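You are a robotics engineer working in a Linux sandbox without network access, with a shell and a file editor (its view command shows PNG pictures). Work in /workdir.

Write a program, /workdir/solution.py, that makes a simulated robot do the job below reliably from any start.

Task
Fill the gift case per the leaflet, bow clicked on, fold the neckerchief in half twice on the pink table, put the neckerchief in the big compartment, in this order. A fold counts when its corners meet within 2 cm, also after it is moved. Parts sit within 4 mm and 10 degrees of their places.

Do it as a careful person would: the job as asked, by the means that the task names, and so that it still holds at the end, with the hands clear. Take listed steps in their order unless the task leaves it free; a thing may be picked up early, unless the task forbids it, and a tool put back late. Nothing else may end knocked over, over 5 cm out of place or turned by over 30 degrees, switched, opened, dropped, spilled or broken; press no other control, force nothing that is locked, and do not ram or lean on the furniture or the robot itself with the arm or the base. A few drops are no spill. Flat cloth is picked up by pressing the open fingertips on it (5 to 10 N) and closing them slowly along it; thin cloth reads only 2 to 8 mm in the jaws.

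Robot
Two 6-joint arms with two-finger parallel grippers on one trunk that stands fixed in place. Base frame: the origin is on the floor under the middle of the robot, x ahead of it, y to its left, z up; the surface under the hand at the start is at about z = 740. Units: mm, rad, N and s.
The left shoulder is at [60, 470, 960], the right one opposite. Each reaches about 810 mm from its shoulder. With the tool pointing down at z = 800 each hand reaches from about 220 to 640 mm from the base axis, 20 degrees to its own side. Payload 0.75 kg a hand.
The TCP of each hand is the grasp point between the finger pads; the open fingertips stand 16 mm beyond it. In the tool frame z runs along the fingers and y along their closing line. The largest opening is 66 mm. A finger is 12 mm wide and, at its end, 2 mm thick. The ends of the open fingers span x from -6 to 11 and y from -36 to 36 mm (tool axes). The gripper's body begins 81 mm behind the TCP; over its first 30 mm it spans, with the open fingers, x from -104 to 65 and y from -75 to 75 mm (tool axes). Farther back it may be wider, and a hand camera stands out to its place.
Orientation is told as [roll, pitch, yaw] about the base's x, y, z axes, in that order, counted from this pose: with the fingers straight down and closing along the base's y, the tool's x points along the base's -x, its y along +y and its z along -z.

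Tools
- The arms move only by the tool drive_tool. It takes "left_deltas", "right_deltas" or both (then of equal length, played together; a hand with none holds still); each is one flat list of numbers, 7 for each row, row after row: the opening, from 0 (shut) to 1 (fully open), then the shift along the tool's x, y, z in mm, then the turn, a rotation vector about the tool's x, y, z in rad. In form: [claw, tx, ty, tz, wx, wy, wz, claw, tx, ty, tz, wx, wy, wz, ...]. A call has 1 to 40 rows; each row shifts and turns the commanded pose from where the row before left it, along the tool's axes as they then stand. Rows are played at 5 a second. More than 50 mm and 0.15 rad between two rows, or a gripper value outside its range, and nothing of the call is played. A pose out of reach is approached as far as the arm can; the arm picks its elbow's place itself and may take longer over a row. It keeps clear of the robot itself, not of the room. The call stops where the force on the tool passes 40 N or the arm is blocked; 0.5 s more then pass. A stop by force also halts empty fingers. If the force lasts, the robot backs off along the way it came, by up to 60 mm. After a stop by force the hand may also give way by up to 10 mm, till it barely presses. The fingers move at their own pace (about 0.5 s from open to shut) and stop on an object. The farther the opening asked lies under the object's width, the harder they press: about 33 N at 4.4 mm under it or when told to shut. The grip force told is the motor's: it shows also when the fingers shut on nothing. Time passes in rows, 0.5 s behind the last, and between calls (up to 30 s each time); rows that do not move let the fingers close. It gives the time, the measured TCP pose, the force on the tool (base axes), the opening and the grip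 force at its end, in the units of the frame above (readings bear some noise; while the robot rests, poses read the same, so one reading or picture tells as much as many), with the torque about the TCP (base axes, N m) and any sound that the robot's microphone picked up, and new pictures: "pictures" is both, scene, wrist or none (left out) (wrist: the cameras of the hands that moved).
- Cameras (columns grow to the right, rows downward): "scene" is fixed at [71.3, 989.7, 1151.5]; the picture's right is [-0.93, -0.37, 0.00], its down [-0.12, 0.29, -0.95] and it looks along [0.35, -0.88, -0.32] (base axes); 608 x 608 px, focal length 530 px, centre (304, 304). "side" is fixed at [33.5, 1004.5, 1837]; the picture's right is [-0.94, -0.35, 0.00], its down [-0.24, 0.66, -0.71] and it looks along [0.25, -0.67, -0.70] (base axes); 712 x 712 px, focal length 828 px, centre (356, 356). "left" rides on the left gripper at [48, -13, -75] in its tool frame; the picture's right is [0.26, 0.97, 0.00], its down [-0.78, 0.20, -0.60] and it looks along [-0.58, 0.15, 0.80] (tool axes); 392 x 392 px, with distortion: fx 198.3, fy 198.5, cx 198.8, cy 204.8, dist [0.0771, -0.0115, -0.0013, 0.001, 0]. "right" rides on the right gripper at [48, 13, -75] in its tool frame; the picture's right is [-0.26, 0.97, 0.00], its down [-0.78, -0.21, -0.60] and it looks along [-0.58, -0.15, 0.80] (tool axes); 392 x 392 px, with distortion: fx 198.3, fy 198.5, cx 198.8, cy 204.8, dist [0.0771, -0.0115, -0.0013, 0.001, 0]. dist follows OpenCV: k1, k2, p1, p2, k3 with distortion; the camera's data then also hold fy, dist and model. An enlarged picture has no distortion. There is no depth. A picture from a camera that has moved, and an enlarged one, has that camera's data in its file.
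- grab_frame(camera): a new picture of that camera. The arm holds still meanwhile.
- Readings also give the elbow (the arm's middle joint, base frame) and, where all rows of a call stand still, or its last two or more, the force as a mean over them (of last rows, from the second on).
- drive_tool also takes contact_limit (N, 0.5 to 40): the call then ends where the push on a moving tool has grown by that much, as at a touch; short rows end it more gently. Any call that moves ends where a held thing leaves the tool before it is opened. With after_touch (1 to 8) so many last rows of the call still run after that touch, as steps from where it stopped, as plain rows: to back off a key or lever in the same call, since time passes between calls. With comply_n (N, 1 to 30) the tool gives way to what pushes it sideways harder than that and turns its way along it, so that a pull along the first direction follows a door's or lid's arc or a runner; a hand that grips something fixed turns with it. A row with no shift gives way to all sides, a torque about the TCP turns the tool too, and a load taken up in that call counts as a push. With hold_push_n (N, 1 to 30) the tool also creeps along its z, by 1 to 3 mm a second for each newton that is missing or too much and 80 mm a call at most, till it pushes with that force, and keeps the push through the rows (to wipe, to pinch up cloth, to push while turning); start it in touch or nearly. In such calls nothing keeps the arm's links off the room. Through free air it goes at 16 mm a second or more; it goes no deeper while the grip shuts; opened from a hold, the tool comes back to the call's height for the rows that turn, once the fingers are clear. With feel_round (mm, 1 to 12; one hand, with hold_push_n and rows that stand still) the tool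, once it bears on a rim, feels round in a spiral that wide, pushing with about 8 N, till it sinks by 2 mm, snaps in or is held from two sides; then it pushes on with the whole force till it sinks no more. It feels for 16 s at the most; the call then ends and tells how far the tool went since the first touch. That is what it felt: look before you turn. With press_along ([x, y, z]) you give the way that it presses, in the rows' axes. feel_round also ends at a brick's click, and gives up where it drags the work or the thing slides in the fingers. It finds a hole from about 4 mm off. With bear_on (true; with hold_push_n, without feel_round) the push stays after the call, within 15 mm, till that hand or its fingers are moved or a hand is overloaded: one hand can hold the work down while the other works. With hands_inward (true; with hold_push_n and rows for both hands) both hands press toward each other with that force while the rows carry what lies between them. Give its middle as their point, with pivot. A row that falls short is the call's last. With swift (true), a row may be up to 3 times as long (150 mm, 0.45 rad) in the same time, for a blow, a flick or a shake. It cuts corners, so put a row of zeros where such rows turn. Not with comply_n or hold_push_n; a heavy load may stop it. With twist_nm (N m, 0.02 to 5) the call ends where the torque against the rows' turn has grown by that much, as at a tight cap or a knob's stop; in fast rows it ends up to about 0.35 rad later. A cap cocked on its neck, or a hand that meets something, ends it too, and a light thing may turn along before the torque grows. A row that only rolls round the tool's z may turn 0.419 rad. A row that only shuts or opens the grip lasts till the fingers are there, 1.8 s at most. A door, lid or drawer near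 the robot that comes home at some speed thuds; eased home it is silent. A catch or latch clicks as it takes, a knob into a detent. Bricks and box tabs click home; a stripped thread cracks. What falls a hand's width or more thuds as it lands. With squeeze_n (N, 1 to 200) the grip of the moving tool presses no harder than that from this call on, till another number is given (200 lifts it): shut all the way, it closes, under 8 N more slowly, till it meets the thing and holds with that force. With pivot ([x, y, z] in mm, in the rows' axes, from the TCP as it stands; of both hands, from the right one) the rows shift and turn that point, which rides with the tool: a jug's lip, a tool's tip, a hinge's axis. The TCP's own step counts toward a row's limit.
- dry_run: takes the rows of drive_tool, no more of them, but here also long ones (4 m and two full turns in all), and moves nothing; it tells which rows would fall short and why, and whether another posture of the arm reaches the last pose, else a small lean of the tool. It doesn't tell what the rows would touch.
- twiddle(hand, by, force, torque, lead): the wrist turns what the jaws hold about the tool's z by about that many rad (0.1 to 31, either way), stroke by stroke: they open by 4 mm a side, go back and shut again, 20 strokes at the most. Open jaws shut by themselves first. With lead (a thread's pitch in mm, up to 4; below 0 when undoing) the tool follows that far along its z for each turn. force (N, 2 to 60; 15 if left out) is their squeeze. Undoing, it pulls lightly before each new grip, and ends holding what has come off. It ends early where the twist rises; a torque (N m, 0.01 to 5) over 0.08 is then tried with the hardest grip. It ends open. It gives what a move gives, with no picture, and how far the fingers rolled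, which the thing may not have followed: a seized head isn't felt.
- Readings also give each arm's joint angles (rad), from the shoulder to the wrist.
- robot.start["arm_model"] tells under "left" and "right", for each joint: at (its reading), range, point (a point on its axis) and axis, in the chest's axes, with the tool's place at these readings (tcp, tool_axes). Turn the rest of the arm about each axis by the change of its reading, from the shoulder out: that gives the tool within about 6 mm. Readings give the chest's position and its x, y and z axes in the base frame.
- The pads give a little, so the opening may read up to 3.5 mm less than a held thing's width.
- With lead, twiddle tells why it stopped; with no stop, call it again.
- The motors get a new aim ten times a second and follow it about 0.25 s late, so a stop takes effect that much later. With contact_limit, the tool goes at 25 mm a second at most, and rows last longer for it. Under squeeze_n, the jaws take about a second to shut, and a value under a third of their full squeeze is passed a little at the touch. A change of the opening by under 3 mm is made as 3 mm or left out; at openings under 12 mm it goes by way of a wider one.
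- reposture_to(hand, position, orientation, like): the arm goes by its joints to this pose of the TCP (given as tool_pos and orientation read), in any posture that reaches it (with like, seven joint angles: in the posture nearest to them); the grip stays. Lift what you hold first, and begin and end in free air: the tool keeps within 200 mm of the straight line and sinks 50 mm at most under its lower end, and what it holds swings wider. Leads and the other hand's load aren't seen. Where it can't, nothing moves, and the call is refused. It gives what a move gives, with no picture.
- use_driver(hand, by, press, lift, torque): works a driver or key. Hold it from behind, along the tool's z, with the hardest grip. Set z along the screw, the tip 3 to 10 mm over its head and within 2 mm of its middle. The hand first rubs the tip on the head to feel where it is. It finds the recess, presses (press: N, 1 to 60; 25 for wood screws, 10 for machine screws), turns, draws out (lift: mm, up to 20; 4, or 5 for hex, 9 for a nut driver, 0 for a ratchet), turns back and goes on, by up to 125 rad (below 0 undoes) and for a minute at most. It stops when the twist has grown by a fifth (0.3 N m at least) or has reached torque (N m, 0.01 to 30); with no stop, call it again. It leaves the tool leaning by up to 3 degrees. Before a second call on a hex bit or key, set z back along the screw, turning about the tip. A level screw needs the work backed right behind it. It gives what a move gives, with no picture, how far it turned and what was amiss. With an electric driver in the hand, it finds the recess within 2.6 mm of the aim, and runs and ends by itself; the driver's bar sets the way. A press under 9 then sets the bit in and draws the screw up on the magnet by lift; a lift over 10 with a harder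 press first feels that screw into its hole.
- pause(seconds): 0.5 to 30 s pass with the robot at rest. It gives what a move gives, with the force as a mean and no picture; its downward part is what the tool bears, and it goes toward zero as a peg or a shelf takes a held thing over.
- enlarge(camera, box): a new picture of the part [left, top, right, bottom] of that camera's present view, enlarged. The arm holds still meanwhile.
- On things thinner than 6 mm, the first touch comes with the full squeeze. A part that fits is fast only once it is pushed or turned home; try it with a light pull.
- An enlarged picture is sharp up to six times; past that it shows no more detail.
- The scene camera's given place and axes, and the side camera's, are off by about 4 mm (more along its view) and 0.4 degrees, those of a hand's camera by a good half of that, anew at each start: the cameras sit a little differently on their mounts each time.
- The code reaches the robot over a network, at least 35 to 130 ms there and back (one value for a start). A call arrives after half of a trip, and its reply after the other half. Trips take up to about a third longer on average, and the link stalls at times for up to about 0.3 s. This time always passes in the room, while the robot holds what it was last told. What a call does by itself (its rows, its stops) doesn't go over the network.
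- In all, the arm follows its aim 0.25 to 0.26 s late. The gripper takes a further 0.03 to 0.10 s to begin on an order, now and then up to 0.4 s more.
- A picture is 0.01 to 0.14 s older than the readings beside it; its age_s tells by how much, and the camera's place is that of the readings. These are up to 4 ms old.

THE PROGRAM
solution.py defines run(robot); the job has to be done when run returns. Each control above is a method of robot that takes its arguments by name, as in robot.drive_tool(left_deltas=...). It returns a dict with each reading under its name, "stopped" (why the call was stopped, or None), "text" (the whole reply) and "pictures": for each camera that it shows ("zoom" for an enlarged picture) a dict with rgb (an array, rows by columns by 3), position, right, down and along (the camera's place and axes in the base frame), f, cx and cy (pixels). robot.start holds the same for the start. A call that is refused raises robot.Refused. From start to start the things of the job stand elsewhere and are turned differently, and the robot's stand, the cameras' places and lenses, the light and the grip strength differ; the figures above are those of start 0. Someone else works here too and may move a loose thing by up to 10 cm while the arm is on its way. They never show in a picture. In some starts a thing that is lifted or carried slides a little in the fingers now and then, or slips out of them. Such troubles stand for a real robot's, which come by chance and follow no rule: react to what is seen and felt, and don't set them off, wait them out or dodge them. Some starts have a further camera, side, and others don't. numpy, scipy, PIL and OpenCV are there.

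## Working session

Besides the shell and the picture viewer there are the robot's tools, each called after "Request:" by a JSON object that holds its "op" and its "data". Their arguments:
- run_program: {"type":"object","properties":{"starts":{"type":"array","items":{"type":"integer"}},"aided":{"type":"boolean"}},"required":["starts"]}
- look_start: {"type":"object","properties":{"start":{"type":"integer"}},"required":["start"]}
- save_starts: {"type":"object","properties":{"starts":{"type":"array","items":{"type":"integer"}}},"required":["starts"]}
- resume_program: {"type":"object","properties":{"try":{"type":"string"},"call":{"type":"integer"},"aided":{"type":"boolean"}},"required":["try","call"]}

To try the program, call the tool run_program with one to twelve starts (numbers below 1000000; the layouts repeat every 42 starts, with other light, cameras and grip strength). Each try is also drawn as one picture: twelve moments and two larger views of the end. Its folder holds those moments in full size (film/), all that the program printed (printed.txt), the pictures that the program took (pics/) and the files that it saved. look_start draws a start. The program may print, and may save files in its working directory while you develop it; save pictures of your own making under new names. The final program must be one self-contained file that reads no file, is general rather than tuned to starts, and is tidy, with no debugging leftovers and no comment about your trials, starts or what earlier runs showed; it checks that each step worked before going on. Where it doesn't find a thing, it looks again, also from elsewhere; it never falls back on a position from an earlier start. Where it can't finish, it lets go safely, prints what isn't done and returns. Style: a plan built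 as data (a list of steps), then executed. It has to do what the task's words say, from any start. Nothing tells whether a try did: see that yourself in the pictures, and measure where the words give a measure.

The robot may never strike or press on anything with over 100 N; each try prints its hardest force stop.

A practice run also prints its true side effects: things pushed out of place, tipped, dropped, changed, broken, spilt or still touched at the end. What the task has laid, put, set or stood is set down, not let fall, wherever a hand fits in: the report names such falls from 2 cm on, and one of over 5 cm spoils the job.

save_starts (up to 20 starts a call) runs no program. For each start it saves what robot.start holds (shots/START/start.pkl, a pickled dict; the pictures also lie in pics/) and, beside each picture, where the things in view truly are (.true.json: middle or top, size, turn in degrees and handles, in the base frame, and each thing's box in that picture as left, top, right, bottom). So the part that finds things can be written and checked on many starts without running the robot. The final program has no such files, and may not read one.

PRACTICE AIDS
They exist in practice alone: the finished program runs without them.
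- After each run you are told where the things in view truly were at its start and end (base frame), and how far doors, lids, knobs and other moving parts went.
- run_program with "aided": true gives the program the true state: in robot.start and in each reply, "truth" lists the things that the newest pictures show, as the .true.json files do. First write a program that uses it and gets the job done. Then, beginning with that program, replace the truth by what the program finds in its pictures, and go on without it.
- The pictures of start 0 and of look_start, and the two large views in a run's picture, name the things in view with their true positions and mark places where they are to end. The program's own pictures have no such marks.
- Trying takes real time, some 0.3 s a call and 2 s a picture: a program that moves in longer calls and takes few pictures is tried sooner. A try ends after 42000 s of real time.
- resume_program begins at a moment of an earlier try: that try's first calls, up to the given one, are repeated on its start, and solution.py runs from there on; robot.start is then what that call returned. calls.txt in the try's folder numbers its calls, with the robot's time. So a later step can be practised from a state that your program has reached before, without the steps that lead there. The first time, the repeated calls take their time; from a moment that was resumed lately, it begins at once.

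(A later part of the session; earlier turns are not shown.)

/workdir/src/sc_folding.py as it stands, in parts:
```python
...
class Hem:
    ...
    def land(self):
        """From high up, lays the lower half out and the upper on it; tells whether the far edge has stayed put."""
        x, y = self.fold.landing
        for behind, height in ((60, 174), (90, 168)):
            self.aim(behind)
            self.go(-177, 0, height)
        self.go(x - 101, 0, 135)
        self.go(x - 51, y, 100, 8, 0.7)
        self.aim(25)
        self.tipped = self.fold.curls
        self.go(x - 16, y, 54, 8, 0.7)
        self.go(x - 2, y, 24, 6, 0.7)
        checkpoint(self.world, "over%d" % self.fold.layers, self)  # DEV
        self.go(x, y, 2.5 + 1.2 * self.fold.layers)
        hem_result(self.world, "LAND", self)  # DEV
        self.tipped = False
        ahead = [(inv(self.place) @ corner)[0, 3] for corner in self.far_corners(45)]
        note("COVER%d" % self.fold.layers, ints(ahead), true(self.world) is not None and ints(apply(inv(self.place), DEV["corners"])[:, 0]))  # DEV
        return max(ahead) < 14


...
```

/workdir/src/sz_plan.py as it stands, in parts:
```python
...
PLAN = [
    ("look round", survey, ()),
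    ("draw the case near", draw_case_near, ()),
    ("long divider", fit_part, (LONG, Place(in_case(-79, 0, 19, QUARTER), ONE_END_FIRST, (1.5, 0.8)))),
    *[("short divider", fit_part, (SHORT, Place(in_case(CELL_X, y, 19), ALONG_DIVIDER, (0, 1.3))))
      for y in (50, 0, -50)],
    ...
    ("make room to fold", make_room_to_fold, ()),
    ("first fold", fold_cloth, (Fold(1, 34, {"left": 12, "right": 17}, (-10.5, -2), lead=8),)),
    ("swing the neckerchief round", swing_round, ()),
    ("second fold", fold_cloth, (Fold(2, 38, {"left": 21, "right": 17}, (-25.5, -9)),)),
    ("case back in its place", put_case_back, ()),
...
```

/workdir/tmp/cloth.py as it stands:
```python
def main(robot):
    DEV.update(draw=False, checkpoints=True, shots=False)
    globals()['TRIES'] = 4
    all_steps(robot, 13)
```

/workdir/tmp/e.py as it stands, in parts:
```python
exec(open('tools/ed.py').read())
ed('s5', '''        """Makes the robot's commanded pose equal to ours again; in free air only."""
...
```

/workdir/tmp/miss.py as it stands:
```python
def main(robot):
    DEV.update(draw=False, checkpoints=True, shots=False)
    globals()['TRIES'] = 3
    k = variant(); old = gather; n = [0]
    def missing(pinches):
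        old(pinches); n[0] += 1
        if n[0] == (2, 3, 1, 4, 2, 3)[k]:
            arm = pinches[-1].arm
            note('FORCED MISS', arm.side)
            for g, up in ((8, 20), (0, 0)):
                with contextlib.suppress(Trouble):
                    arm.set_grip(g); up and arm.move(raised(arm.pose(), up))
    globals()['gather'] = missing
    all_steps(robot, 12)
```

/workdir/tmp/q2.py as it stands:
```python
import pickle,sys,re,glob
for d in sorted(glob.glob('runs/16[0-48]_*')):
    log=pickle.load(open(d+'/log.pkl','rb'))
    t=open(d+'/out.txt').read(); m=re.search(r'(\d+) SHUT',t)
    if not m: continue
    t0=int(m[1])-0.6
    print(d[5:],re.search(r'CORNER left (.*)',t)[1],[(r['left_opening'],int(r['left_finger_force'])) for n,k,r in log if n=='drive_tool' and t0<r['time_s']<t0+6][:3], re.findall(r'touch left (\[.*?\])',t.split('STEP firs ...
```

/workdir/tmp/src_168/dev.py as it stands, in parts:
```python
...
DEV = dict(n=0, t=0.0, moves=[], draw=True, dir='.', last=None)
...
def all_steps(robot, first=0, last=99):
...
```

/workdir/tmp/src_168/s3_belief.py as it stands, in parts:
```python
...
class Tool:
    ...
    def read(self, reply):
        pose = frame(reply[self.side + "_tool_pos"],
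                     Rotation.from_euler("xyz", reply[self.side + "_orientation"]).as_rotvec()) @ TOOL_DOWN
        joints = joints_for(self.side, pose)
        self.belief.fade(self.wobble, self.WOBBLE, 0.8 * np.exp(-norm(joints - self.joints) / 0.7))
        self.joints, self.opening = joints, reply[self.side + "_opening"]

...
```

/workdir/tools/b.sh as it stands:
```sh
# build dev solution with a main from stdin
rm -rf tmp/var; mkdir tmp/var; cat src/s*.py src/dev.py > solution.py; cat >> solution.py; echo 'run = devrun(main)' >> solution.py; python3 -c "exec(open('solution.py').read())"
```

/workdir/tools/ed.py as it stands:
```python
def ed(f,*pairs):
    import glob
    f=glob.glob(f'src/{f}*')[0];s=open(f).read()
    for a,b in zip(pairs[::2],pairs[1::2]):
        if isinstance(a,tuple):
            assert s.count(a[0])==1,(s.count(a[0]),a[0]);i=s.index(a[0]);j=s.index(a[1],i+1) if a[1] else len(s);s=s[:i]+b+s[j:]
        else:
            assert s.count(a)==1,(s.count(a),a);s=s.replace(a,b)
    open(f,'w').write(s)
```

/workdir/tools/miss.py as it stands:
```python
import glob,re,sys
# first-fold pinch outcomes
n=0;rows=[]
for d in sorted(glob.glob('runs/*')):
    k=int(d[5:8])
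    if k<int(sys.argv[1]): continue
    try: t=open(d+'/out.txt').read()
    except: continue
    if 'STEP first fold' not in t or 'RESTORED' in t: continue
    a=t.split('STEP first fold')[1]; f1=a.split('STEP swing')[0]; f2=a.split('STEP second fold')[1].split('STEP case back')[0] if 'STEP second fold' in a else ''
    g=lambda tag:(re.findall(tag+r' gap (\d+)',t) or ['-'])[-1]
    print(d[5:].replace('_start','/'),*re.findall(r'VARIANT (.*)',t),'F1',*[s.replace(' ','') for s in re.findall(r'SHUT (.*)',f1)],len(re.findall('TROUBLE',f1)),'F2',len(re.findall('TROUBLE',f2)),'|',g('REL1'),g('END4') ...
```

Request:
{"op": "run_program", "data": {"starts": [185,186,190,192,193,188], "aided": true}}

```text
start 185: the program ran to its end; ended at 560 s after 320 calls; force stops 0; side effects: none; picture: runs/172_start185/film.png
truly, at the start (base frame, mm): long divider middle [415.0, 202.0, 765.0], turned 0.0 degrees; short divider middle [285.0, 333.0, 765.0], turned -90.0 degrees; short divider middle [285.0, 297.0, 765.0], turned -90.0 degrees; short divider middle [285.0, 261.0, 765.0], turned -90.0 degrees; greeting card middle [285.0, 369.0, 767.0], turned 0.0 degrees; soap box middle [437.0, 489.0, 779.0], turned 96.0 degrees; rose water bottle middle [450.0, 307.0, 785.0], turned -84.0 degrees; amber oil bottle middle [458.0, 409.0, 785.0], turned 64.0 degrees; incense box middle [650.0, 324.0, 779.0], turned 66.0 degrees; red bow middle [556.0, 283.0, 752.0], turned -3.0 degrees; neckerchief middle [465.0, -291.0, 740.0], its own corners [[280.0, -138.0, 740.0], [313.0, -476.0, 740.0], [651.0, -443.0, 740.0], [618.0, -106.0, 743.0]], 100% lying open; pink table top [580.0, -70.0, 740.0], turned -90.0 degrees; big compartment top [447.0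, 45.0, 746.0], turned -90.0 degrees; gift case middle [415.0, 45.0, 765.0], turned -90.0 degrees; gift case leaflet middle [695.0, -72.0, 873.0], turned -89.0 degrees
truly, at the end (base frame, mm): long divider middle [415.0, 202.0, 765.0], turned 0.0 degrees; short divider middle [285.0, 333.0, 765.0], turned -90.0 degrees; short divider middle [285.0, 297.0, 765.0], turned -90.0 degrees; short divider middle [285.0, 261.0, 765.0], turned -90.0 degrees; greeting card middle [285.0, 369.0, 767.0], turned 0.0 degrees; soap box middle [437.0, 489.0, 779.0], turned 96.0 degrees; rose water bottle middle [450.0, 307.0, 785.0], turned -84.0 degrees; amber oil bottle middle [458.0, 409.0, 785.0], turned 64.0 degrees; incense box middle [650.0, 324.0, 779.0], turned 66.0 degrees; red bow middle [556.0, 283.0, 752.0], turned -3.0 degrees; neckerchief middle [417.0, 60.0, 750.0], its own corners [[406.0, -5.0, 747.0], [404.0, -5.0, 748.0], [392.0, -11.0, 752.0], [378.0, -7.0, 746.0]], 15% lying open; pink table top [580.0, -70.0, 740.0], turned -90.0 degrees; big compartment top [425.0, 66.0, 746.0], turned -90.0 degrees; gift case middle [394.0, 66.0, 765.0], turned -90.0 degrees; gift case leaflet middle [695.0, -72.0, 873.0], turned -89.0 degrees

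start 186: the program ran to its end; ended at 600 s after 338 calls; force stops 0; side effects: none; picture: runs/172_start186/film.png
truly, at the start (base frame, mm): long divider middle [415.0, 202.0, 765.0], turned 0.0 degrees; short divider middle [285.0, 333.0, 765.0], turned -90.0 degrees; short divider middle [285.0, 297.0, 765.0], turned -90.0 degrees; short divider middle [285.0, 261.0, 765.0], turned -90.0 degrees; greeting card middle [285.0, 369.0, 767.0], turned 0.0 degrees; soap box middle [613.0, 341.0, 779.0], turned -69.0 degrees; rose water bottle middle [410.0, 388.0, 785.0], turned 171.0 degrees; amber oil bottle middle [331.0, 481.0, 785.0], turned -145.0 degrees; incense box middle [415.0, 261.0, 779.0], turned -44.0 degrees; red bow middle [520.0, 366.0, 752.0], turned 172.0 degrees; neckerchief middle [404.0, -292.0, 740.0], its own corners [[263.0, -97.0, 740.0], [209.0, -433.0, 740.0], [545.0, -487.0, 740.0], [599.0, -151.0, 740.0]], 100% lying open; pink table top [580.0, -70.0, 740.0], turned -90.0 degrees; big compartment top [447.0, 45.0, 746.0], turned -90.0 degrees; gift case middle [415.0, 45.0, 765.0], turned -90.0 degrees; gift case leaflet middle [720.0, 29.0, 873.0], turned -92.0 degrees
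truly, at the end (base frame, mm): long divider middle [415.0, 202.0, 765.0], turned 0.0 degrees; short divider middle [285.0, 333.0, 765.0], turned -90.0 degrees; short divider middle [285.0, 297.0, 765.0], turned -90.0 degrees; short divider middle [285.0, 261.0, 765.0], turned -90.0 degrees; greeting card middle [285.0, 369.0, 767.0], turned 0.0 degrees; soap box middle [613.0, 341.0, 779.0], turned -69.0 degrees; rose water bottle middle [410.0, 388.0, 785.0], turned 171.0 degrees; amber oil bottle middle [331.0, 481.0, 785.0], turned -145.0 degrees; incense box middle [415.0, 261.0, 779.0], turned -44.0 degrees; red bow middle [520.0, 366.0, 752.0], turned 172.0 degrees; neckerchief middle [425.0, 56.0, 750.0], its own corners [[377.0, -14.0, 747.0], [373.0, -12.0, 752.0], [384.0, -2.0, 751.0], [387.0, -12.0, 746.0]], 20% lying open; pink table top [580.0, -70.0, 740.0], turned -90.0 degrees; big compartment top [428.0, 64.0, 746.0], turned -90.0 degrees; gift case middle [396.0, 64.0, 765.0], turned -90.0 degrees; gift case leaflet middle [720.0, 29.0, 873.0], turned -92.0 degrees

start 190: the program ran to its end; ended at 463 s after 270 calls; force stops 0; side effects: none; picture: runs/172_start190/film.png
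truly, at the start (base frame, mm): long divider middle [415.0, 202.0, 765.0], turned 0.0 degrees; short divider middle [285.0, 333.0, 765.0], turned -90.0 degrees; short divider middle [285.0, 297.0, 765.0], turned -90.0 degrees; short divider middle [285.0, 261.0, 765.0], turned -90.0 degrees; greeting card middle [285.0, 369.0, 767.0], turned 0.0 degrees; soap box middle [602.0, 103.0, 779.0], turned 173.0 degrees; rose water bottle middle [471.0, 330.0, 785.0], turned -171.0 degrees; amber oil bottle middle [723.0, 257.0, 785.0], turned 48.0 degrees; incense box middle [383.0, 275.0, 779.0], turned -15.0 degrees; red bow middle [586.0, 363.0, 752.0], turned -71.0 degrees; neckerchief middle [386.0, -344.0, 740.0], its own corners [[219.0, -171.0, 740.0], [213.0, -511.0, 740.0], [553.0, -517.0, 740.0], [559.0, -177.0, 740.0]], 100% lying open; pink table top [580.0, -70.0, 740.0], turned -90.0 degrees; big compartment top [447.0, 45.0, 746.0], turned -90.0 degrees; gift case middle [415.0, 45.0, 765.0], turned -90.0 degrees
truly, at the end (base frame, mm): long divider middle [415.0, 202.0, 765.0], turned 0.0 degrees; short divider middle [285.0, 333.0, 765.0], turned -90.0 degrees; short divider middle [285.0, 297.0, 765.0], turned -90.0 degrees; short divider middle [285.0, 261.0, 765.0], turned -90.0 degrees; greeting card middle [285.0, 369.0, 767.0], turned 0.0 degrees; soap box middle [602.0, 103.0, 779.0], turned 173.0 degrees; rose water bottle middle [471.0, 330.0, 785.0], turned -171.0 degrees; amber oil bottle middle [723.0, 257.0, 785.0], turned 48.0 degrees; incense box middle [383.0, 275.0, 779.0], turned -15.0 degrees; red bow middle [586.0, 363.0, 752.0], turned -71.0 degrees; neckerchief middle [422.0, 63.0, 750.0], its own corners [[358.0, -9.0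, 749.0], [362.0, -5.0, 749.0], [364.0, -4.0, 750.0], [363.0, -8.0, 746.0]], 20% lying open; pink table top [580.0, -70.0, 740.0], turned -90.0 degrees; big compartment top [428.0, 63.0, 746.0], turned -90.0 degrees; gift case middle [396.0, 63.0, 765.0], turned -90.0 degrees

start 192: the program ran to its end; ended at 563 s after 321 calls; force stops 0; side effects: none; picture: runs/172_start192/film.png
truly, at the start (base frame, mm): long divider middle [415.0, 202.0, 765.0], turned 0.0 degrees; short divider middle [285.0, 333.0, 765.0], turned -90.0 degrees; short divider middle [285.0, 297.0, 765.0], turned -90.0 degrees; short divider middle [285.0, 261.0, 765.0], turned -90.0 degrees; greeting card middle [285.0, 369.0, 767.0], turned 0.0 degrees; soap box middle [395.0, 351.0, 779.0], turned 15.0 degrees; rose water bottle middle [413.0, 474.0, 785.0], turned -83.0 degrees; amber oil bottle middle [534.0, 253.0, 785.0], turned -98.0 degrees; incense box middle [346.0, 426.0, 779.0], turned 64.0 degrees; red bow middle [621.0, 177.0, 752.0], turned -45.0 degrees; neckerchief middle [447.0, -300.0, 740.0], its own corners [[230.0, -196.0, 740.0], [343.0, -517.0, 740.0], [664.0, -404.0, 740.0], [551.0, -83.0, 740.0]], 100% lying open; pink table top [580.0, -70.0, 740.0], turned -90.0 degrees; big compartment top [447.0, 45.0, 746.0], turned -90.0 degrees; gift case middle [415.0, 45.0, 765.0], turned -90.0 degrees
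truly, at the end (base frame, mm): long divider middle [415.0, 202.0, 765.0], turned 0.0 degrees; short divider middle [285.0, 333.0, 765.0], turned -90.0 degrees; short divider middle [285.0, 297.0, 765.0], turned -90.0 degrees; short divider middle [285.0, 261.0, 765.0], turned -90.0 degrees; greeting card middle [285.0, 369.0, 767.0], turned 0.0 degrees; soap box middle [395.0, 351.0, 779.0], turned 15.0 degrees; rose water bottle middle [413.0, 474.0, 785.0], turned -83.0 degrees; amber oil bottle middle [534.0, 253.0, 785.0], turned -98.0 degrees; incense box middle [346.0, 426.0, 779.0], turned 64.0 degrees; red bow middle [621.0, 177.0, 752.0], turned -45.0 degrees; neckerchief middle [428.0, 63.0, 751.0], its own corners [[381.0, -4.0, 746.0], [369.0, -5.0, 746.0], [499.0, 85.0, 755.0], [374.0, 0.0, 746.0]], 18% lying open; pink table top [580.0, -70.0, 740.0], turned -90.0 degrees; big compartment top [428.0, 65.0, 746.0], turned -90.0 degrees; gift case middle [397.0, 65.0, 765.0], turned -90.0 degrees

start 193: the program ran to its end; ended at 450 s after 266 calls; force stops 0; side effects: none; picture: runs/172_start193/film.png
truly, at the start (base frame, mm): long divider middle [415.0, 202.0, 765.0], turned 0.0 degrees; short divider middle [285.0, 333.0, 765.0], turned -90.0 degrees; short divider middle [285.0, 297.0, 765.0], turned -90.0 degrees; short divider middle [285.0, 261.0, 765.0], turned -90.0 degrees; greeting card middle [285.0, 369.0, 767.0], turned 0.0 degrees; soap box middle [406.0, 509.0, 779.0], turned -132.0 degrees; rose water bottle middle [467.0, 264.0, 785.0], turned 103.0 degrees; amber oil bottle middle [514.0, 431.0, 785.0], turned 120.0 degrees; incense box middle [260.0, 414.0, 779.0], turned 17.0 degrees; red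 bow middle [434.0, 408.0, 752.0], turned 46.0 degrees; neckerchief middle [414.0, -252.0, 740.0], its own corners [[250.0, -76.0, 740.0], [238.0, -416.0, 740.0], [578.0, -428.0, 740.0], [590.0, -88.0, 740.0]], 100% lying open; pink table top [580.0, -70.0, 740.0], turned -90.0 degrees; big compartment top [447.0, 45.0, 746.0], turned -90.0 degrees; gift case middle [415.0, 45.0, 765.0], turned -90.0 degrees; gift case leaflet middle [717.0, 114.0, 873.0], turned -94.0 degrees
truly, at the end (base frame, mm): long divider middle [415.0, 202.0, 765.0], turned 0.0 degrees; short divider middle [285.0, 333.0, 765.0], turned -90.0 degrees; short divider middle [285.0, 297.0, 765.0], turned -90.0 degrees; short divider middle [285.0, 261.0, 765.0], turned -90.0 degrees; greeting card middle [285.0, 369.0, 767.0], turned 0.0 degrees; soap box middle [406.0, 509.0, 779.0], turned -132.0 degrees; rose water bottle middle [467.0, 264.0, 785.0], turned 103.0 degrees; amber oil bottle middle [514.0, 431.0, 785.0], turned 120.0 degrees; incense box middle [260.0, 414.0, 779.0], turned 17.0 degrees; red bow middle [434.0, 408.0, 752.0], turned 46.0 degrees; neckerchief middle [418.0, 61.0, 750.0], its own corners [[360.0, -10.0, 748.0], [363.0, -12.0, 747.0], [364.0, -14.0, 746.0], [362.0, -7.0, 746.0]], 20% lying open; pink table top [580.0, -70.0, 740.0], turned -90.0 degrees; big compartment top [427.0, 65.0, 746.0], turned -90.0 degrees; gift case middle [395.0, 65.0, 765.0], turned -90.0 degrees; gift case leaflet middle [717.0, 114.0, 873.0], turned -94.0 degrees

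start 188: the program ran to its end; ended at 453 s after 269 calls; force stops 0; side effects: none; picture: runs/172_start188/film.png
truly, at the start (base frame, mm): long divider middle [415.0, 202.0, 765.0], turned 0.0 degrees; short divider middle [285.0, 333.0, 765.0], turned -90.0 degrees; short divider middle [285.0, 297.0, 765.0], turned -90.0 degrees; short divider middle [285.0, 261.0, 765.0], turned -90.0 degrees; greeting card middle [285.0, 369.0, 767.0], turned 0.0 degrees; soap box middle [561.0, 194.0, 779.0], turned -171.0 degrees; rose water bottle middle [462.0, 304.0, 785.0], turned 156.0 degrees; amber oil bottle middle [530.0, 323.0, 785.0], turned -127.0 degrees; incense box middle [375.0, 356.0, 779.0], turned 113.0 degrees; red bow middle [551.0, 477.0, 752.0], turned 33.0 degrees; neckerchief middle [440.0, -288.0, 740.0], its own corners [[225.0, -181.0, 740.0], [333.0, -503.0, 740.0], [655.0, -395.0, 740.0], [547.0, -73.0, 740.0]], 100% lying open; pink table top [580.0, -70.0, 740.0], turned -90.0 degrees; big compartment top [447.0, 45.0, 746.0], turned -90.0 degrees; gift case middle [415.0, 45.0, 765.0], turned -90.0 degrees
truly, at the end (base frame, mm): long divider middle [415.0, 202.0, 765.0], turned 0.0 degrees; short divider middle [285.0, 333.0, 765.0], turned -90.0 degrees; short divider middle [285.0, 297.0, 765.0], turned -90.0 degrees; short divider middle [285.0, 261.0, 765.0], turned -90.0 degrees; greeting card middle [285.0, 369.0, 767.0], turned 0.0 degrees; soap box middle [561.0, 194.0, 779.0], turned -171.0 degrees; rose water bottle middle [462.0, 304.0, 785.0], turned 156.0 degrees; amber oil bottle middle [530.0, 323.0, 785.0], turned -127.0 degrees; incense box middle [375.0, 356.0, 779.0], turned 113.0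 degrees; red bow middle [551.0, 477.0, 752.0], turned 33.0 degrees; neckerchief middle [413.0, 64.0, 750.0], its own corners [[360.0, -7.0, 747.0], [346.0, -2.0, 746.0], [354.0, 1.0, 751.0], [356.0, -4.0, 746.0]], 19% lying open; pink table top [580.0, -70.0, 740.0], turned -90.0 degrees; big compartment top [428.0, 63.0, 746.0], turned -90.0 degrees; gift case middle [396.0, 63.0, 765.0], turned -90.0 degrees
```

```bash
cd /workdir; python3 tools/miss.py 172; for s in 185 186 192; do echo == $s; sed -n '/STEP first fold/,/STEP case back/p' runs/172_start$s/out.txt | grep "CORNER\|SHUT\|UP\|RETRY\|REL\|END\|TEST\|HELD1\|TROUBLE" | cut -d' ' -f2- | cut -c1-70 | tr '\n' ';'; echo; done
```

```text
172/185 F1 [(0.0,26.1),(1.6,4.1)] [(1.6,33.0),(1.6,33.3)] 0 F2 0 | 27 29 28
172/186 F1 [(1.6,32.4),(1.6,7.3)] [(1.8,4.8),(1.8,10.4)] 0 F2 0 | 15 16 15
172/188 F1 [(1.8,4.7),(1.6,4.8)] 0 F2 0 | 9 16 15
172/190 F1 [(1.7,33.1),(1.5,32.8)] 0 F2 0 | 10 9 8
172/192 F1 [(2.0,2.7),(2.2,3.0)] [(1.7,4.6),(2.0,1.5)] 0 F2 0 | 14 155 158
172/193 F1 [(1.6,32.8),(1.9,6.6)] 0 F2 0 | 16 6 7
== 185
CORNER right [[0,0,0]];CORNER left [[-1,-2,0]];SHUT [(0.0, 26.1), (1.6, 4.1)];UPr1 [[-7,-2,-23]];RETRY pinch;CORNER right [[0,4,6]];CORNER right [[0,5,6]];CORNER left [[-1,-2,11]];CORNER left [[-1,-2,11]];SHUT [(1.6, 33.0), (1.6, 33.3)];UPr1 [[0,-11,8]];TEST ['r', 'l'] [(1.6, 16.5), (1.6, 16.5)];HELD1 [[0,-11,8]] [[-2,8,10]];REL1 gap 27 xy 26 [[-21,-10,1],[-25,6,7]] [3,-5] 16 0.39;CORNER right [[7,28,7],[0,0,0]];CORNER left [];SHUT [(1.8, 5.6)];UPl2 [[-3,6,10],[-11,-15,-1]];SHUT [(1.9, 8.0)];UPr2 [[-1,2,13],[-7,-13,-3]];TEST ['r', 'l'] [(1.9, 17.2), (1.6, 17.1)];REL2 gap 33 xy 31 [[0,29,1],[-3,25,3],[-17,2,12]] [-7,-10] 31 0.18;END4 gap 29 xy 29 [[0,29,2],[1,22,2],[-1,5,7]] [-9,-10] 30 0.18;
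== 186
CORNER right [[-2,0,0]];CORNER left [[0,-2,0]];SHUT [(1.6, 32.4), (1.6, 7.3)];UPr1 [[-3,-14,5]];RETRY pinch;CORNER right [[-4,3,6]];CORNER right [[-4,2,6]];CORNER left [[-2,-3,5]];CORNER left [[-1,-3,5]];SHUT [(1.8, 4.8), (1.8, 10.4)];UPr1 [[-2,-12,10]];TEST ['r', 'l'] [(1.7, 16.5), (1.7, 16.5)];HELD1 [[-3,-11,10]] [[-1,8,0]];REL1 gap 15 xy 15 [[12,-8,0],[13,8,0]] [1,-9] 12 0.48;CORNER right [[4,-3,0],[-4,11,0]];CORNER left [];SHUT [(1.8, 4.6)];UPl2 [[-8,-19,-1],[-5,-1,1]];SHUT [(1.9, 4.2)];UPr2 [[-7,-13,5],[-2,-1,5]];TEST ['r', 'l'] [(1.8, 16.6), (1.7, 16.9)];REL2 gap 24 xy 17 [[-1,-5,0],[-10,-10,19],[-17,0,11]] [-1,4] 23 0.23;END4 gap 16 xy 15 [[-1,-10,1],[-3,-11,6],[-8,3,6]] [-6,4] 22 0.23;
== 192
CORNER right [[-1,0,0]];CORNER left [[-1,-1,0]];SHUT [(2.0, 2.7), (2.2, 3.0)];UPr1 [[-1,-12,6]];RETRY pinch;CORNER right [[-1,2,9]];CORNER right [[-2,2,9]];CORNER left [[2,-2,0]];CORNER left [[3,-1,0]];SHUT [(1.7, 4.6), (2.0, 1.5)];UPr1 [[-1,-13,11]];TEST ['r', 'l'] [(1.7, 15.4), (1.7, 15.7)];HELD1 [[-1,-14,11]] [[-2,9,3]];REL1 gap 14 xy 14 [[8,-12,2],[9,5,0]] [-1,-5] 18 0.45;CORNER right [[2,-4,0],[-3,8,0]];CORNER left [];SHUT [(1.7, 26.0)];UPl2 [[-11,-19,-1],[-11,-7,-1]];SHUT [(1.7, 4.3)];UPr2 [[-7,-8,0],[-8,-9,-15]];TEST ['r', 'l'] [(1.7, 16.0), (1.7, 15.7)];REL2 gap 157 xy 157 [[3,9,3],[-5,-2,4],[-94,125,10]] [-3,-2] 47 0.20;END4 gap 155 xy 155 [[5,7,1],[-2,-1,0],[-90,126,11]] [-11,-1] 45 0.20;
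```

```bash
cd /workdir && sed -i "s/runs\/16\[0-48\]_\*'/runs\/%s_*'%sys.argv[1]/" tmp/q2.py && cp tmp/q2.py tools/lh.py && python3 tools/lh.py 169; python3 tools/lh.py 172; cat > tmp/f1.py <<'EOF'
def main(robot):
    DEV.update(draw=False, checkpoints=True, shots=False)
    globals()['TRIES'] = 2
    f = PLAN[13][2][0]; f.insets['left'] = 23; f.lead = 2
    all_steps(robot, 13, 14)
EOF
sh tools/b.sh < tmp/f1.py
```

```text
169_start185 [[-2,-2,0]] [(0.0, 25), (0.0, 25), (0.0, 25)] [ 0.8 -1.7  0.2]
169_start186 [[-1,-1,0]] [(1.0, 33), (1.0, 32), (0.2, 32)] [ 0.2 -0.4  0.2]
169_start190 [[3,1,0]] [(0.8, 32), (0.8, 33), (0.6, 32)] [ 0.9 -0.1  0.3]
169_start191 [[1,-3,0]] [(1.8, 6), (1.4, 15), (1.4, 15)] [ 0.5  0.2 -0. ]
169_start192 [[0,-2,0]] [(1.1, 25), (1.4, 16), (0.0, 19)] [ 1.   0.2 -0.2]
169_start193 [[-1,-1,0]] [(1.3, 32), (1.6, 17), (1.0, 14)] [-0.2 -0.6  0.5]
172_start185 [[-1,-2,0]] [(1.6, 4), (1.3, 17), (1.3, 16)] [ 1.  -1.4  0.2]
172_start186 [[0,-2,0]] [(1.6, 7), (0.0, 25), (0.0, 25)] [ 0.9 -1.3  0.2]
172_start188 [[1,-3,0]] [(1.6, 4), (1.6, 16), (1.2, 15)] [ 1.4 -0.1 -0.1]
172_start190 [[4,-2,0]] [(1.5, 32), (1.7, 16), (1.5, 16)] [-0.4 -0.2  0.4]
172_start192 [[-1,-1,0]] [(2.2, 3), (1.4, 15), (0.0, 20)] [ 0.8 -3.6  0.1]
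172_start193 [[-1,-1,0]] [(1.9, 6), (1.6, 17), (1.3, 15)] [ 0.1 -0.3  0.2]
```

Request:
{"op": "run_program", "data": {"starts": [185,186,192,190], "aided": true}}

```text
start 185: the program ran to its end; ended at 186 s after 119 calls; force stops 0; side effects: none; picture: runs/173_start185/film.png
truly, at the start (base frame, mm): long divider middle [415.0, 202.0, 765.0], turned 0.0 degrees; short divider middle [285.0, 333.0, 765.0], turned -90.0 degrees; short divider middle [285.0, 297.0, 765.0], turned -90.0 degrees; short divider middle [285.0, 261.0, 765.0], turned -90.0 degrees; greeting card middle [285.0, 369.0, 767.0], turned 0.0 degrees; soap box middle [437.0, 489.0, 779.0], turned 96.0 degrees; rose water bottle middle [450.0, 307.0, 785.0], turned -84.0 degrees; amber oil bottle middle [458.0, 409.0, 785.0], turned 64.0 degrees; incense box middle [650.0, 324.0, 779.0], turned 66.0 degrees; red bow middle [556.0, 283.0, 752.0], turned -3.0 degrees; neckerchief middle [465.0, -291.0, 740.0], its own corners [[280.0, -138.0, 740.0], [313.0, -476.0, 740.0], [651.0, -443.0, 740.0], [618.0, -106.0, 743.0]], 100% lying open; pink table top [580.0, -70.0, 740.0], turned -90.0 degrees; big compartment top [447.0, 45.0, 746.0], turned -90.0 degrees; gift case middle [415.0, 45.0, 765.0], turned -90.0 degrees; gift case leaflet middle [695.0, -72.0, 873.0], turned -89.0 degrees
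truly, at the end (base frame, mm): long divider middle [415.0, 202.0, 765.0], turned 0.0 degrees; short divider middle [285.0, 333.0, 765.0], turned -90.0 degrees; short divider middle [285.0, 297.0, 765.0], turned -90.0 degrees; short divider middle [285.0, 261.0, 765.0], turned -90.0 degrees; greeting card middle [285.0, 369.0, 767.0], turned 0.0 degrees; soap box middle [437.0, 489.0, 779.0], turned 96.0 degrees; rose water bottle middle [450.0, 307.0, 785.0], turned -84.0 degrees; amber oil bottle middle [458.0, 409.0, 785.0], turned 64.0 degrees; incense box middle [650.0, 324.0, 779.0], turned 66.0 degrees; red bow middle [556.0, 283.0, 752.0], turned -3.0 degrees; neckerchief middle [358.0, -285.0, 741.0], its own corners [[417.0, -120.0, 753.0], [410.0, -449.0, 747.0], [430.0, -453.0, 740.0], [422.0, -115.0, 740.0]], 47% lying open; big compartment top [426.0, 65.0, 746.0], turned -90.0 degrees; gift case leaflet middle [695.0, -72.0, 873.0], turned -89.0 degrees; gift case middle [394.0, 65.0, 765.0], turned -90.0 degrees

start 186: the program ran to its end; ended at 185 s after 118 calls; force stops 0; side effects: none; picture: runs/173_start186/film.png
truly, at the start (base frame, mm): long divider middle [415.0, 202.0, 765.0], turned 0.0 degrees; short divider middle [285.0, 333.0, 765.0], turned -90.0 degrees; short divider middle [285.0, 297.0, 765.0], turned -90.0 degrees; short divider middle [285.0, 261.0, 765.0], turned -90.0 degrees; greeting card middle [285.0, 369.0, 767.0], turned 0.0 degrees; soap box middle [613.0, 341.0, 779.0], turned -69.0 degrees; rose water bottle middle [410.0, 388.0, 785.0], turned 171.0 degrees; amber oil bottle middle [331.0, 481.0, 785.0], turned -145.0 degrees; incense box middle [415.0, 261.0, 779.0], turned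 -44.0 degrees; red bow middle [520.0, 366.0, 752.0], turned 172.0 degrees; neckerchief middle [404.0, -292.0, 740.0], its own corners [[263.0, -97.0, 740.0], [209.0, -433.0, 740.0], [545.0, -487.0, 740.0], [599.0, -151.0, 740.0]], 100% lying open; pink table top [580.0, -70.0, 740.0], turned -90.0 degrees; big compartment top [447.0, 45.0, 746.0], turned -90.0 degrees; gift case middle [415.0, 45.0, 765.0], turned -90.0 degrees; gift case leaflet middle [720.0, 29.0, 873.0], turned -92.0 degrees
truly, at the end (base frame, mm): long divider middle [415.0, 202.0, 765.0], turned 0.0 degrees; short divider middle [285.0, 333.0, 765.0], turned -90.0 degrees; short divider middle [285.0, 297.0, 765.0], turned -90.0 degrees; short divider middle [285.0, 261.0, 765.0], turned -90.0 degrees; greeting card middle [285.0, 369.0, 767.0], turned 0.0 degrees; soap box middle [613.0, 341.0, 779.0], turned -69.0 degrees; rose water bottle middle [410.0, 388.0, 785.0], turned 171.0 degrees; amber oil bottle middle [331.0, 481.0, 785.0], turned -145.0 degrees; incense box middle [415.0, 261.0, 779.0], turned -44.0 degrees; red bow middle [520.0, 366.0, 752.0], turned 172.0 degrees; neckerchief middle [370.0, -268.0, 741.0], its own corners [[436.0, -102.0, 751.0], [440.0, -432.0, 747.0], [436.0, -439.0, 740.0], [437.0, -99.0, 740.0]], 48% lying open; pink table top [580.0, -70.0, 740.0], turned -90.0 degrees; big compartment top [427.0, 64.0, 746.0], turned -90.0 degrees; gift case middle [396.0, 63.0, 765.0], turned -90.0 degrees; gift case leaflet middle [720.0, 29.0, 873.0], turned -92.0 degrees

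start 192: the program ran to its end; ended at 184 s after 118 calls; force stops 0; side effects: none; picture: runs/173_start192/film.png
truly, at the start (base frame, mm): long divider middle [415.0, 202.0, 765.0], turned 0.0 degrees; short divider middle [285.0, 333.0, 765.0], turned -90.0 degrees; short divider middle [285.0, 297.0, 765.0], turned -90.0 degrees; short divider middle [285.0, 261.0, 765.0], turned -90.0 degrees; greeting card middle [285.0, 369.0, 767.0], turned 0.0 degrees; soap box middle [395.0, 351.0, 779.0], turned 15.0 degrees; rose water bottle middle [413.0, 474.0, 785.0], turned -83.0 degrees; amber oil bottle middle [534.0, 253.0, 785.0], turned -98.0 degrees; incense box middle [346.0, 426.0, 779.0], turned 64.0 degrees; red bow middle [621.0, 177.0, 752.0], turned -45.0 degrees; neckerchief middle [447.0, -300.0, 740.0], its own corners [[230.0, -196.0, 740.0], [343.0, -517.0, 740.0], [664.0, -404.0, 740.0], [551.0, -83.0, 740.0]], 100% lying open; pink table top [580.0, -70.0, 740.0], turned -90.0 degrees; big compartment top [447.0, 45.0, 746.0], turned -90.0 degrees; gift case middle [415.0, 45.0, 765.0], turned -90.0 degrees
truly, at the end (base frame, mm): long divider middle [415.0, 202.0, 765.0], turned 0.0 degrees; short divider middle [285.0, 333.0, 765.0], turned -90.0 degrees; short divider middle [285.0, 297.0, 765.0], turned -90.0 degrees; short divider middle [285.0, 261.0, 765.0], turned -90.0 degrees; greeting card middle [285.0, 369.0, 767.0], turned 0.0 degrees; soap box middle [395.0, 351.0, 779.0], turned 15.0 degrees; rose water bottle middle [413.0, 474.0, 785.0], turned -83.0 degrees; amber oil bottle middle [534.0, 253.0, 785.0], turned -98.0 degrees; incense box middle [346.0, 426.0, 779.0], turned 64.0 degrees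; red bow middle [621.0, 177.0, 752.0], turned -45.0 degrees; neckerchief middle [407.0, -255.0, 741.0], its own corners [[442.0, -81.0, 743.0], [507.0, -402.0, 746.0], [507.0, -408.0, 740.0], [438.0, -75.0, 740.0]], 49% lying open; pink table top [580.0, -70.0, 740.0], turned -90.0 degrees; big compartment top [428.0, 64.0, 746.0], turned -90.0 degrees; gift case middle [397.0, 64.0, 765.0], turned -90.0 degrees; gift case leaflet middle [772.0, -15.0, 873.0], turned -89.0 degrees

start 190: the program ran to its end; ended at 184 s after 117 calls; force stops 0; side effects: none; picture: runs/173_start190/film.png
truly, at the start (base frame, mm): long divider middle [415.0, 202.0, 765.0], turned 0.0 degrees; short divider middle [285.0, 333.0, 765.0], turned -90.0 degrees; short divider middle [285.0, 297.0, 765.0], turned -90.0 degrees; short divider middle [285.0, 261.0, 765.0], turned -90.0 degrees; greeting card middle [285.0, 369.0, 767.0], turned 0.0 degrees; soap box middle [602.0, 103.0, 779.0], turned 173.0 degrees; rose water bottle middle [471.0, 330.0, 785.0], turned -171.0 degrees; amber oil bottle middle [723.0, 257.0, 785.0], turned 48.0 degrees; incense box middle [383.0, 275.0, 779.0], turned -15.0 degrees; red bow middle [586.0, 363.0, 752.0], turned -71.0 degrees; neckerchief middle [386.0, -344.0, 740.0], its own corners [[219.0, -171.0, 740.0], [213.0, -511.0, 740.0], [553.0, -517.0, 740.0], [559.0, -177.0, 740.0]], 100% lying open; pink table top [580.0, -70.0, 740.0], turned -90.0 degrees; big compartment top [447.0, 45.0, 746.0], turned -90.0 degrees; gift case middle [415.0, 45.0, 765.0], turned -90.0 degrees
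truly, at the end (base frame, mm): long divider middle [415.0, 202.0, 765.0], turned 0.0 degrees; short divider middle [285.0, 333.0, 765.0], turned -90.0 degrees; short divider middle [285.0, 297.0, 765.0], turned -90.0 degrees; short divider middle [285.0, 261.0, 765.0], turned -90.0 degrees; greeting card middle [285.0, 369.0, 767.0], turned 0.0 degrees; soap box middle [602.0, 103.0, 779.0], turned 173.0 degrees; rose water bottle middle [471.0, 330.0, 785.0], turned -171.0 degrees; amber oil bottle middle [723.0, 257.0, 785.0], turned 48.0 degrees; incense box middle [383.0, 275.0, 779.0], turned -15.0 degrees; red bow middle [586.0, 363.0, 752.0], turned -71.0 degrees; neckerchief middle [408.0, -252.0, 741.0], its own corners [[441.0, -79.0, 742.0], [515.0, -395.0, 741.0], [513.0, -403.0, 740.0], [436.0, -72.0, 740.0]], 49% lying open; pink table top [580.0, -70.0, 740.0], turned -90.0 degrees; big compartment top [427.0, 63.0, 746.0], turned -90.0 degrees; gift case middle [396.0, 63.0, 765.0], turned -90.0 degrees; gift case leaflet middle [805.0, -26.0, 873.0], turned -79.0 degrees
```

```bash
cd /workdir; python3 tools/lh.py 173; python3 tools/f1.py 173; python3 tools/miss.py 173; grep -h "SEEN\|COVER" runs/173_start185/out.txt | cut -d' ' -f2- | tr '\n' ';'; grep -h "touch\|SHUT" runs/172_start185/out.txt | sed -n 2,4p
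```

```text
173_start185 [[-2,-1,0]] [(1.6, 33), (1.6, 16), (1.6, 17)] [ 0.8 -0.4  0.2]
173_start186 [[0,-3,0]] [(1.4, 10), (1.4, 16), (1.0, 15)] [-1.  -0.2 -0. ]
173_start190 [[2,-2,0]] [(1.9, 2), (1.7, 17), (1.7, 16)] [0.6 0.6 0.4]
173_start192 [[-1,-1,0]] [(1.7, 26), (1.7, 15), (1.7, 16)] [-0.6 -0.   0. ]
173_start185  26 35 4 [ 266. -168.] [ 405. -129.] [[0,-13,2]] [[-3,17,5]] [[-5,-5,13],[-20,4,7]]
173_start186  24 32 2 [ 270. -163.] [ 421. -114.] [[-2,-10,10]] [[-1,15,8]] [[-1,-3,11],[4,7,7]]
173_start190  29 29 2 [ 297. -177.] [433. -97.] [[1,-11,7]] [[1,13,6]] [[3,-8,2],[4,7,1]]
173_start192  28 28 2 [ 299. -175.] [434. -99.] [[-1,-10,9]] [[-1,16,-2]] [[3,-7,3],[1,6,6]]
173/185 F1 [(1.5,19.0),(1.6,33.0)] 0 F2 0 | 22 - -
173/186 F1 [(1.8,5.5),(1.4,10.3)] 0 F2 0 | 11 - -
173/190 F1 [(1.7,18.0),(1.9,2.9)] 0 F2 0 | 9 - -
173/192 F1 [(1.7,14.3),(1.7,26.3)] 0 F2 0 | 8 - -
SEEN left [[-1,-1,0]];SEEN right [[0,-5,0]];SEEN left [[0,-1,0]];SEEN right [[0,-6,0]];SEEN left [[-1,-3,0]];SEEN right [[0,-6,0]];COVER1 [12,2] [-13,-12,10,2];132 touch right [ 1.4 -0.7  0.5] [-11.2   1.9  -0.9] [ 0.7  0.4 19.6]
137 touch left [ 1.  -1.4  0.2] [ 0.7 -8.3 -0.5] [ 0.1  1.8 12.4]
140 SHUT [(0.0, 26.1), (1.6, 4.1)]
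```

```bash
cd /workdir && cat > tools/cover.py <<'EOF'
import glob,re,sys,json,numpy as np
for k in (1,2):
    rows=[]
    for d in sorted(glob.glob('runs/*')):
        if int(d[5:8])<int(sys.argv[1]): continue
        try: t=open(d+'/out.txt').read()
        except: continue
        c=re.findall(r'COVER%d (\S+) (\S+)'%k,t); r=re.findall(r'%s gap \d+ xy \d+ (\S+)'%('REL1','END4')[k-1],t)
        if c and r: rows.append((max(json.loads(c[0][0])),d[5:].replace('_start','/'),c,r[-1]))
    rows.sort(key=lambda r:-r[0]); print(k,len(rows),[r[0] for r in rows])
    for r in rows[:7]: print('  ',r[1],*[' '.join(x) for x in r[2]],r[3])
EOF
python3 tools/cover.py 140; grep -n "^STAND\|^RAIL" -A2 src/*.py
```

```text
1 85 [12, 7, 6, 6, 6, 6, 6, 6, 5, 5, 5, 4, 4, 4, 4, 4, 4, 4, 4, 4, 4, 3, 3, 3, 3, 3, 3, 3, 3, 3, 2, 2, 2, 2, 2, 2, 2, 2, 2, 2, 2, 2, 2, 2, 2, 2, 2, 2, 2, 2, 2, 2, 2, 2, 1, 1, 1, 1, 1, 1, 1, 1, 1, 1, 1, 1, 1, 1, 1, 1, 1, 0, 0, 0, 0, 0, 0, 0, 0, 0, 0, 0, -1, -1, -1]
   173/185 [12,2] [-13,-12,10,2] [[-5,-5,13],[-20,4,7]]
   151/157 [7,2] [-4,-8,8,5] [[-6,1,0],[-3,9,8]]
   159/52 [6,3] [-16,-11,3,1] [[-6,-7,9],[0,6,1]]
   160/181 [6,3] [-7,-10,4,6] [[-1,-2,15],[0,7,1]]
   160/184 [6,1] [-14,-11,4,3] [[-2,-6,16],[0,8,1]]
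   162/160 [6,2] [-12,-14,0,1] [[-5,-5,9],[-1,6,4]]
   168/187 [3,6] [-2,-12,2,6] [[-1,-1,7],[3,9,2]]
2 63 [9, 9, 2, 2, 1, 1, 1, 0, 0, 0, 0, 0, 0, 0, 0, 0, 0, -1, -1, -1, -1, -1, -1, -1, -2, -2, -2, -2, -2, -2, -2, -2, -2, -2, -2, -2, -2, -2, -2, -2, -3, -3, -3, -3, -3, -3, -3, -3, -3, -3, -4, -4, -4, -4, -5, -5, -5, -5, -5, -6, -6, -7, -7]
   151/154 [9,0] [4,-20,-25,0] [[2,2,3],[12,9,1],[10,9,9]]
   172/185 [-3,9] [-7,-19,-29,-6] [[0,29,2],[1,22,2],[-1,5,7]]
   168/186 [-1,2] [-6,-17,-25,-3] [[-2,18,5],[-4,-2,0],[-11,4,6]]
   172/188 [-1,2] [-8,-23,-30,-9] [[2,5,1],[-7,-7,1],[-13,0,7]]
   156/172 [-1,1] [-11,-27,-32,-7] [[-3,-12,3],[-6,-6,7],[-16,-2,7]]
   168/187 [-6,1] [-5,-19,-21,-6] [[2,-4,2],[-2,-15,0],[-7,-8,3]]
   172/186 [-1,1] [-1,-24,-22,0] [[-1,-10,1],[-3,-11,6],[-8,3,6]]
src/s2_shapes.py:135:STAND = Shape([(block((-300, 160), (-700, 700), (760, 840)), None)])
src/s2_shapes.py-136-
src/s2_shapes.py-137-# Each loose part's frame lies in its middle.
--
src/s2_shapes.py:151:RAIL = block((-20, 20), (-75, 75), (-70, -85, -100))
src/s2_shapes.py-152-ARM_SHAPES = {1: Shape([(block((-35, 35), (-50, 50), (-120, 80)), None), (block((-20, 20), (-25, 25), (0, 300)), None)]),
src/s2_shapes.py-153-              3: Shape([(block((-28, 28), (-48, 48), (-25, 110)), None), (block((-24, 24), (-30, 30), (110, 315)), None)]),
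```

```bash
cd /workdir && python3 - <<'EOF'
exec(open('tools/ed.py').read())
ed('sz', '{"left": 12, "right": 17}, (-10.5, -2), lead=8', '{"left": 23, "right": 17}, (-11, -2), lead=4', '{"left": 21, "right": 17}', '{"left": 21, "right": 19}')
ed('sc', 'return max(ahead) < 14', 'return max(ahead) < 10.5')
EOF
sh tools/b.sh < tmp/cloth.py
```

```text
(no output)
```

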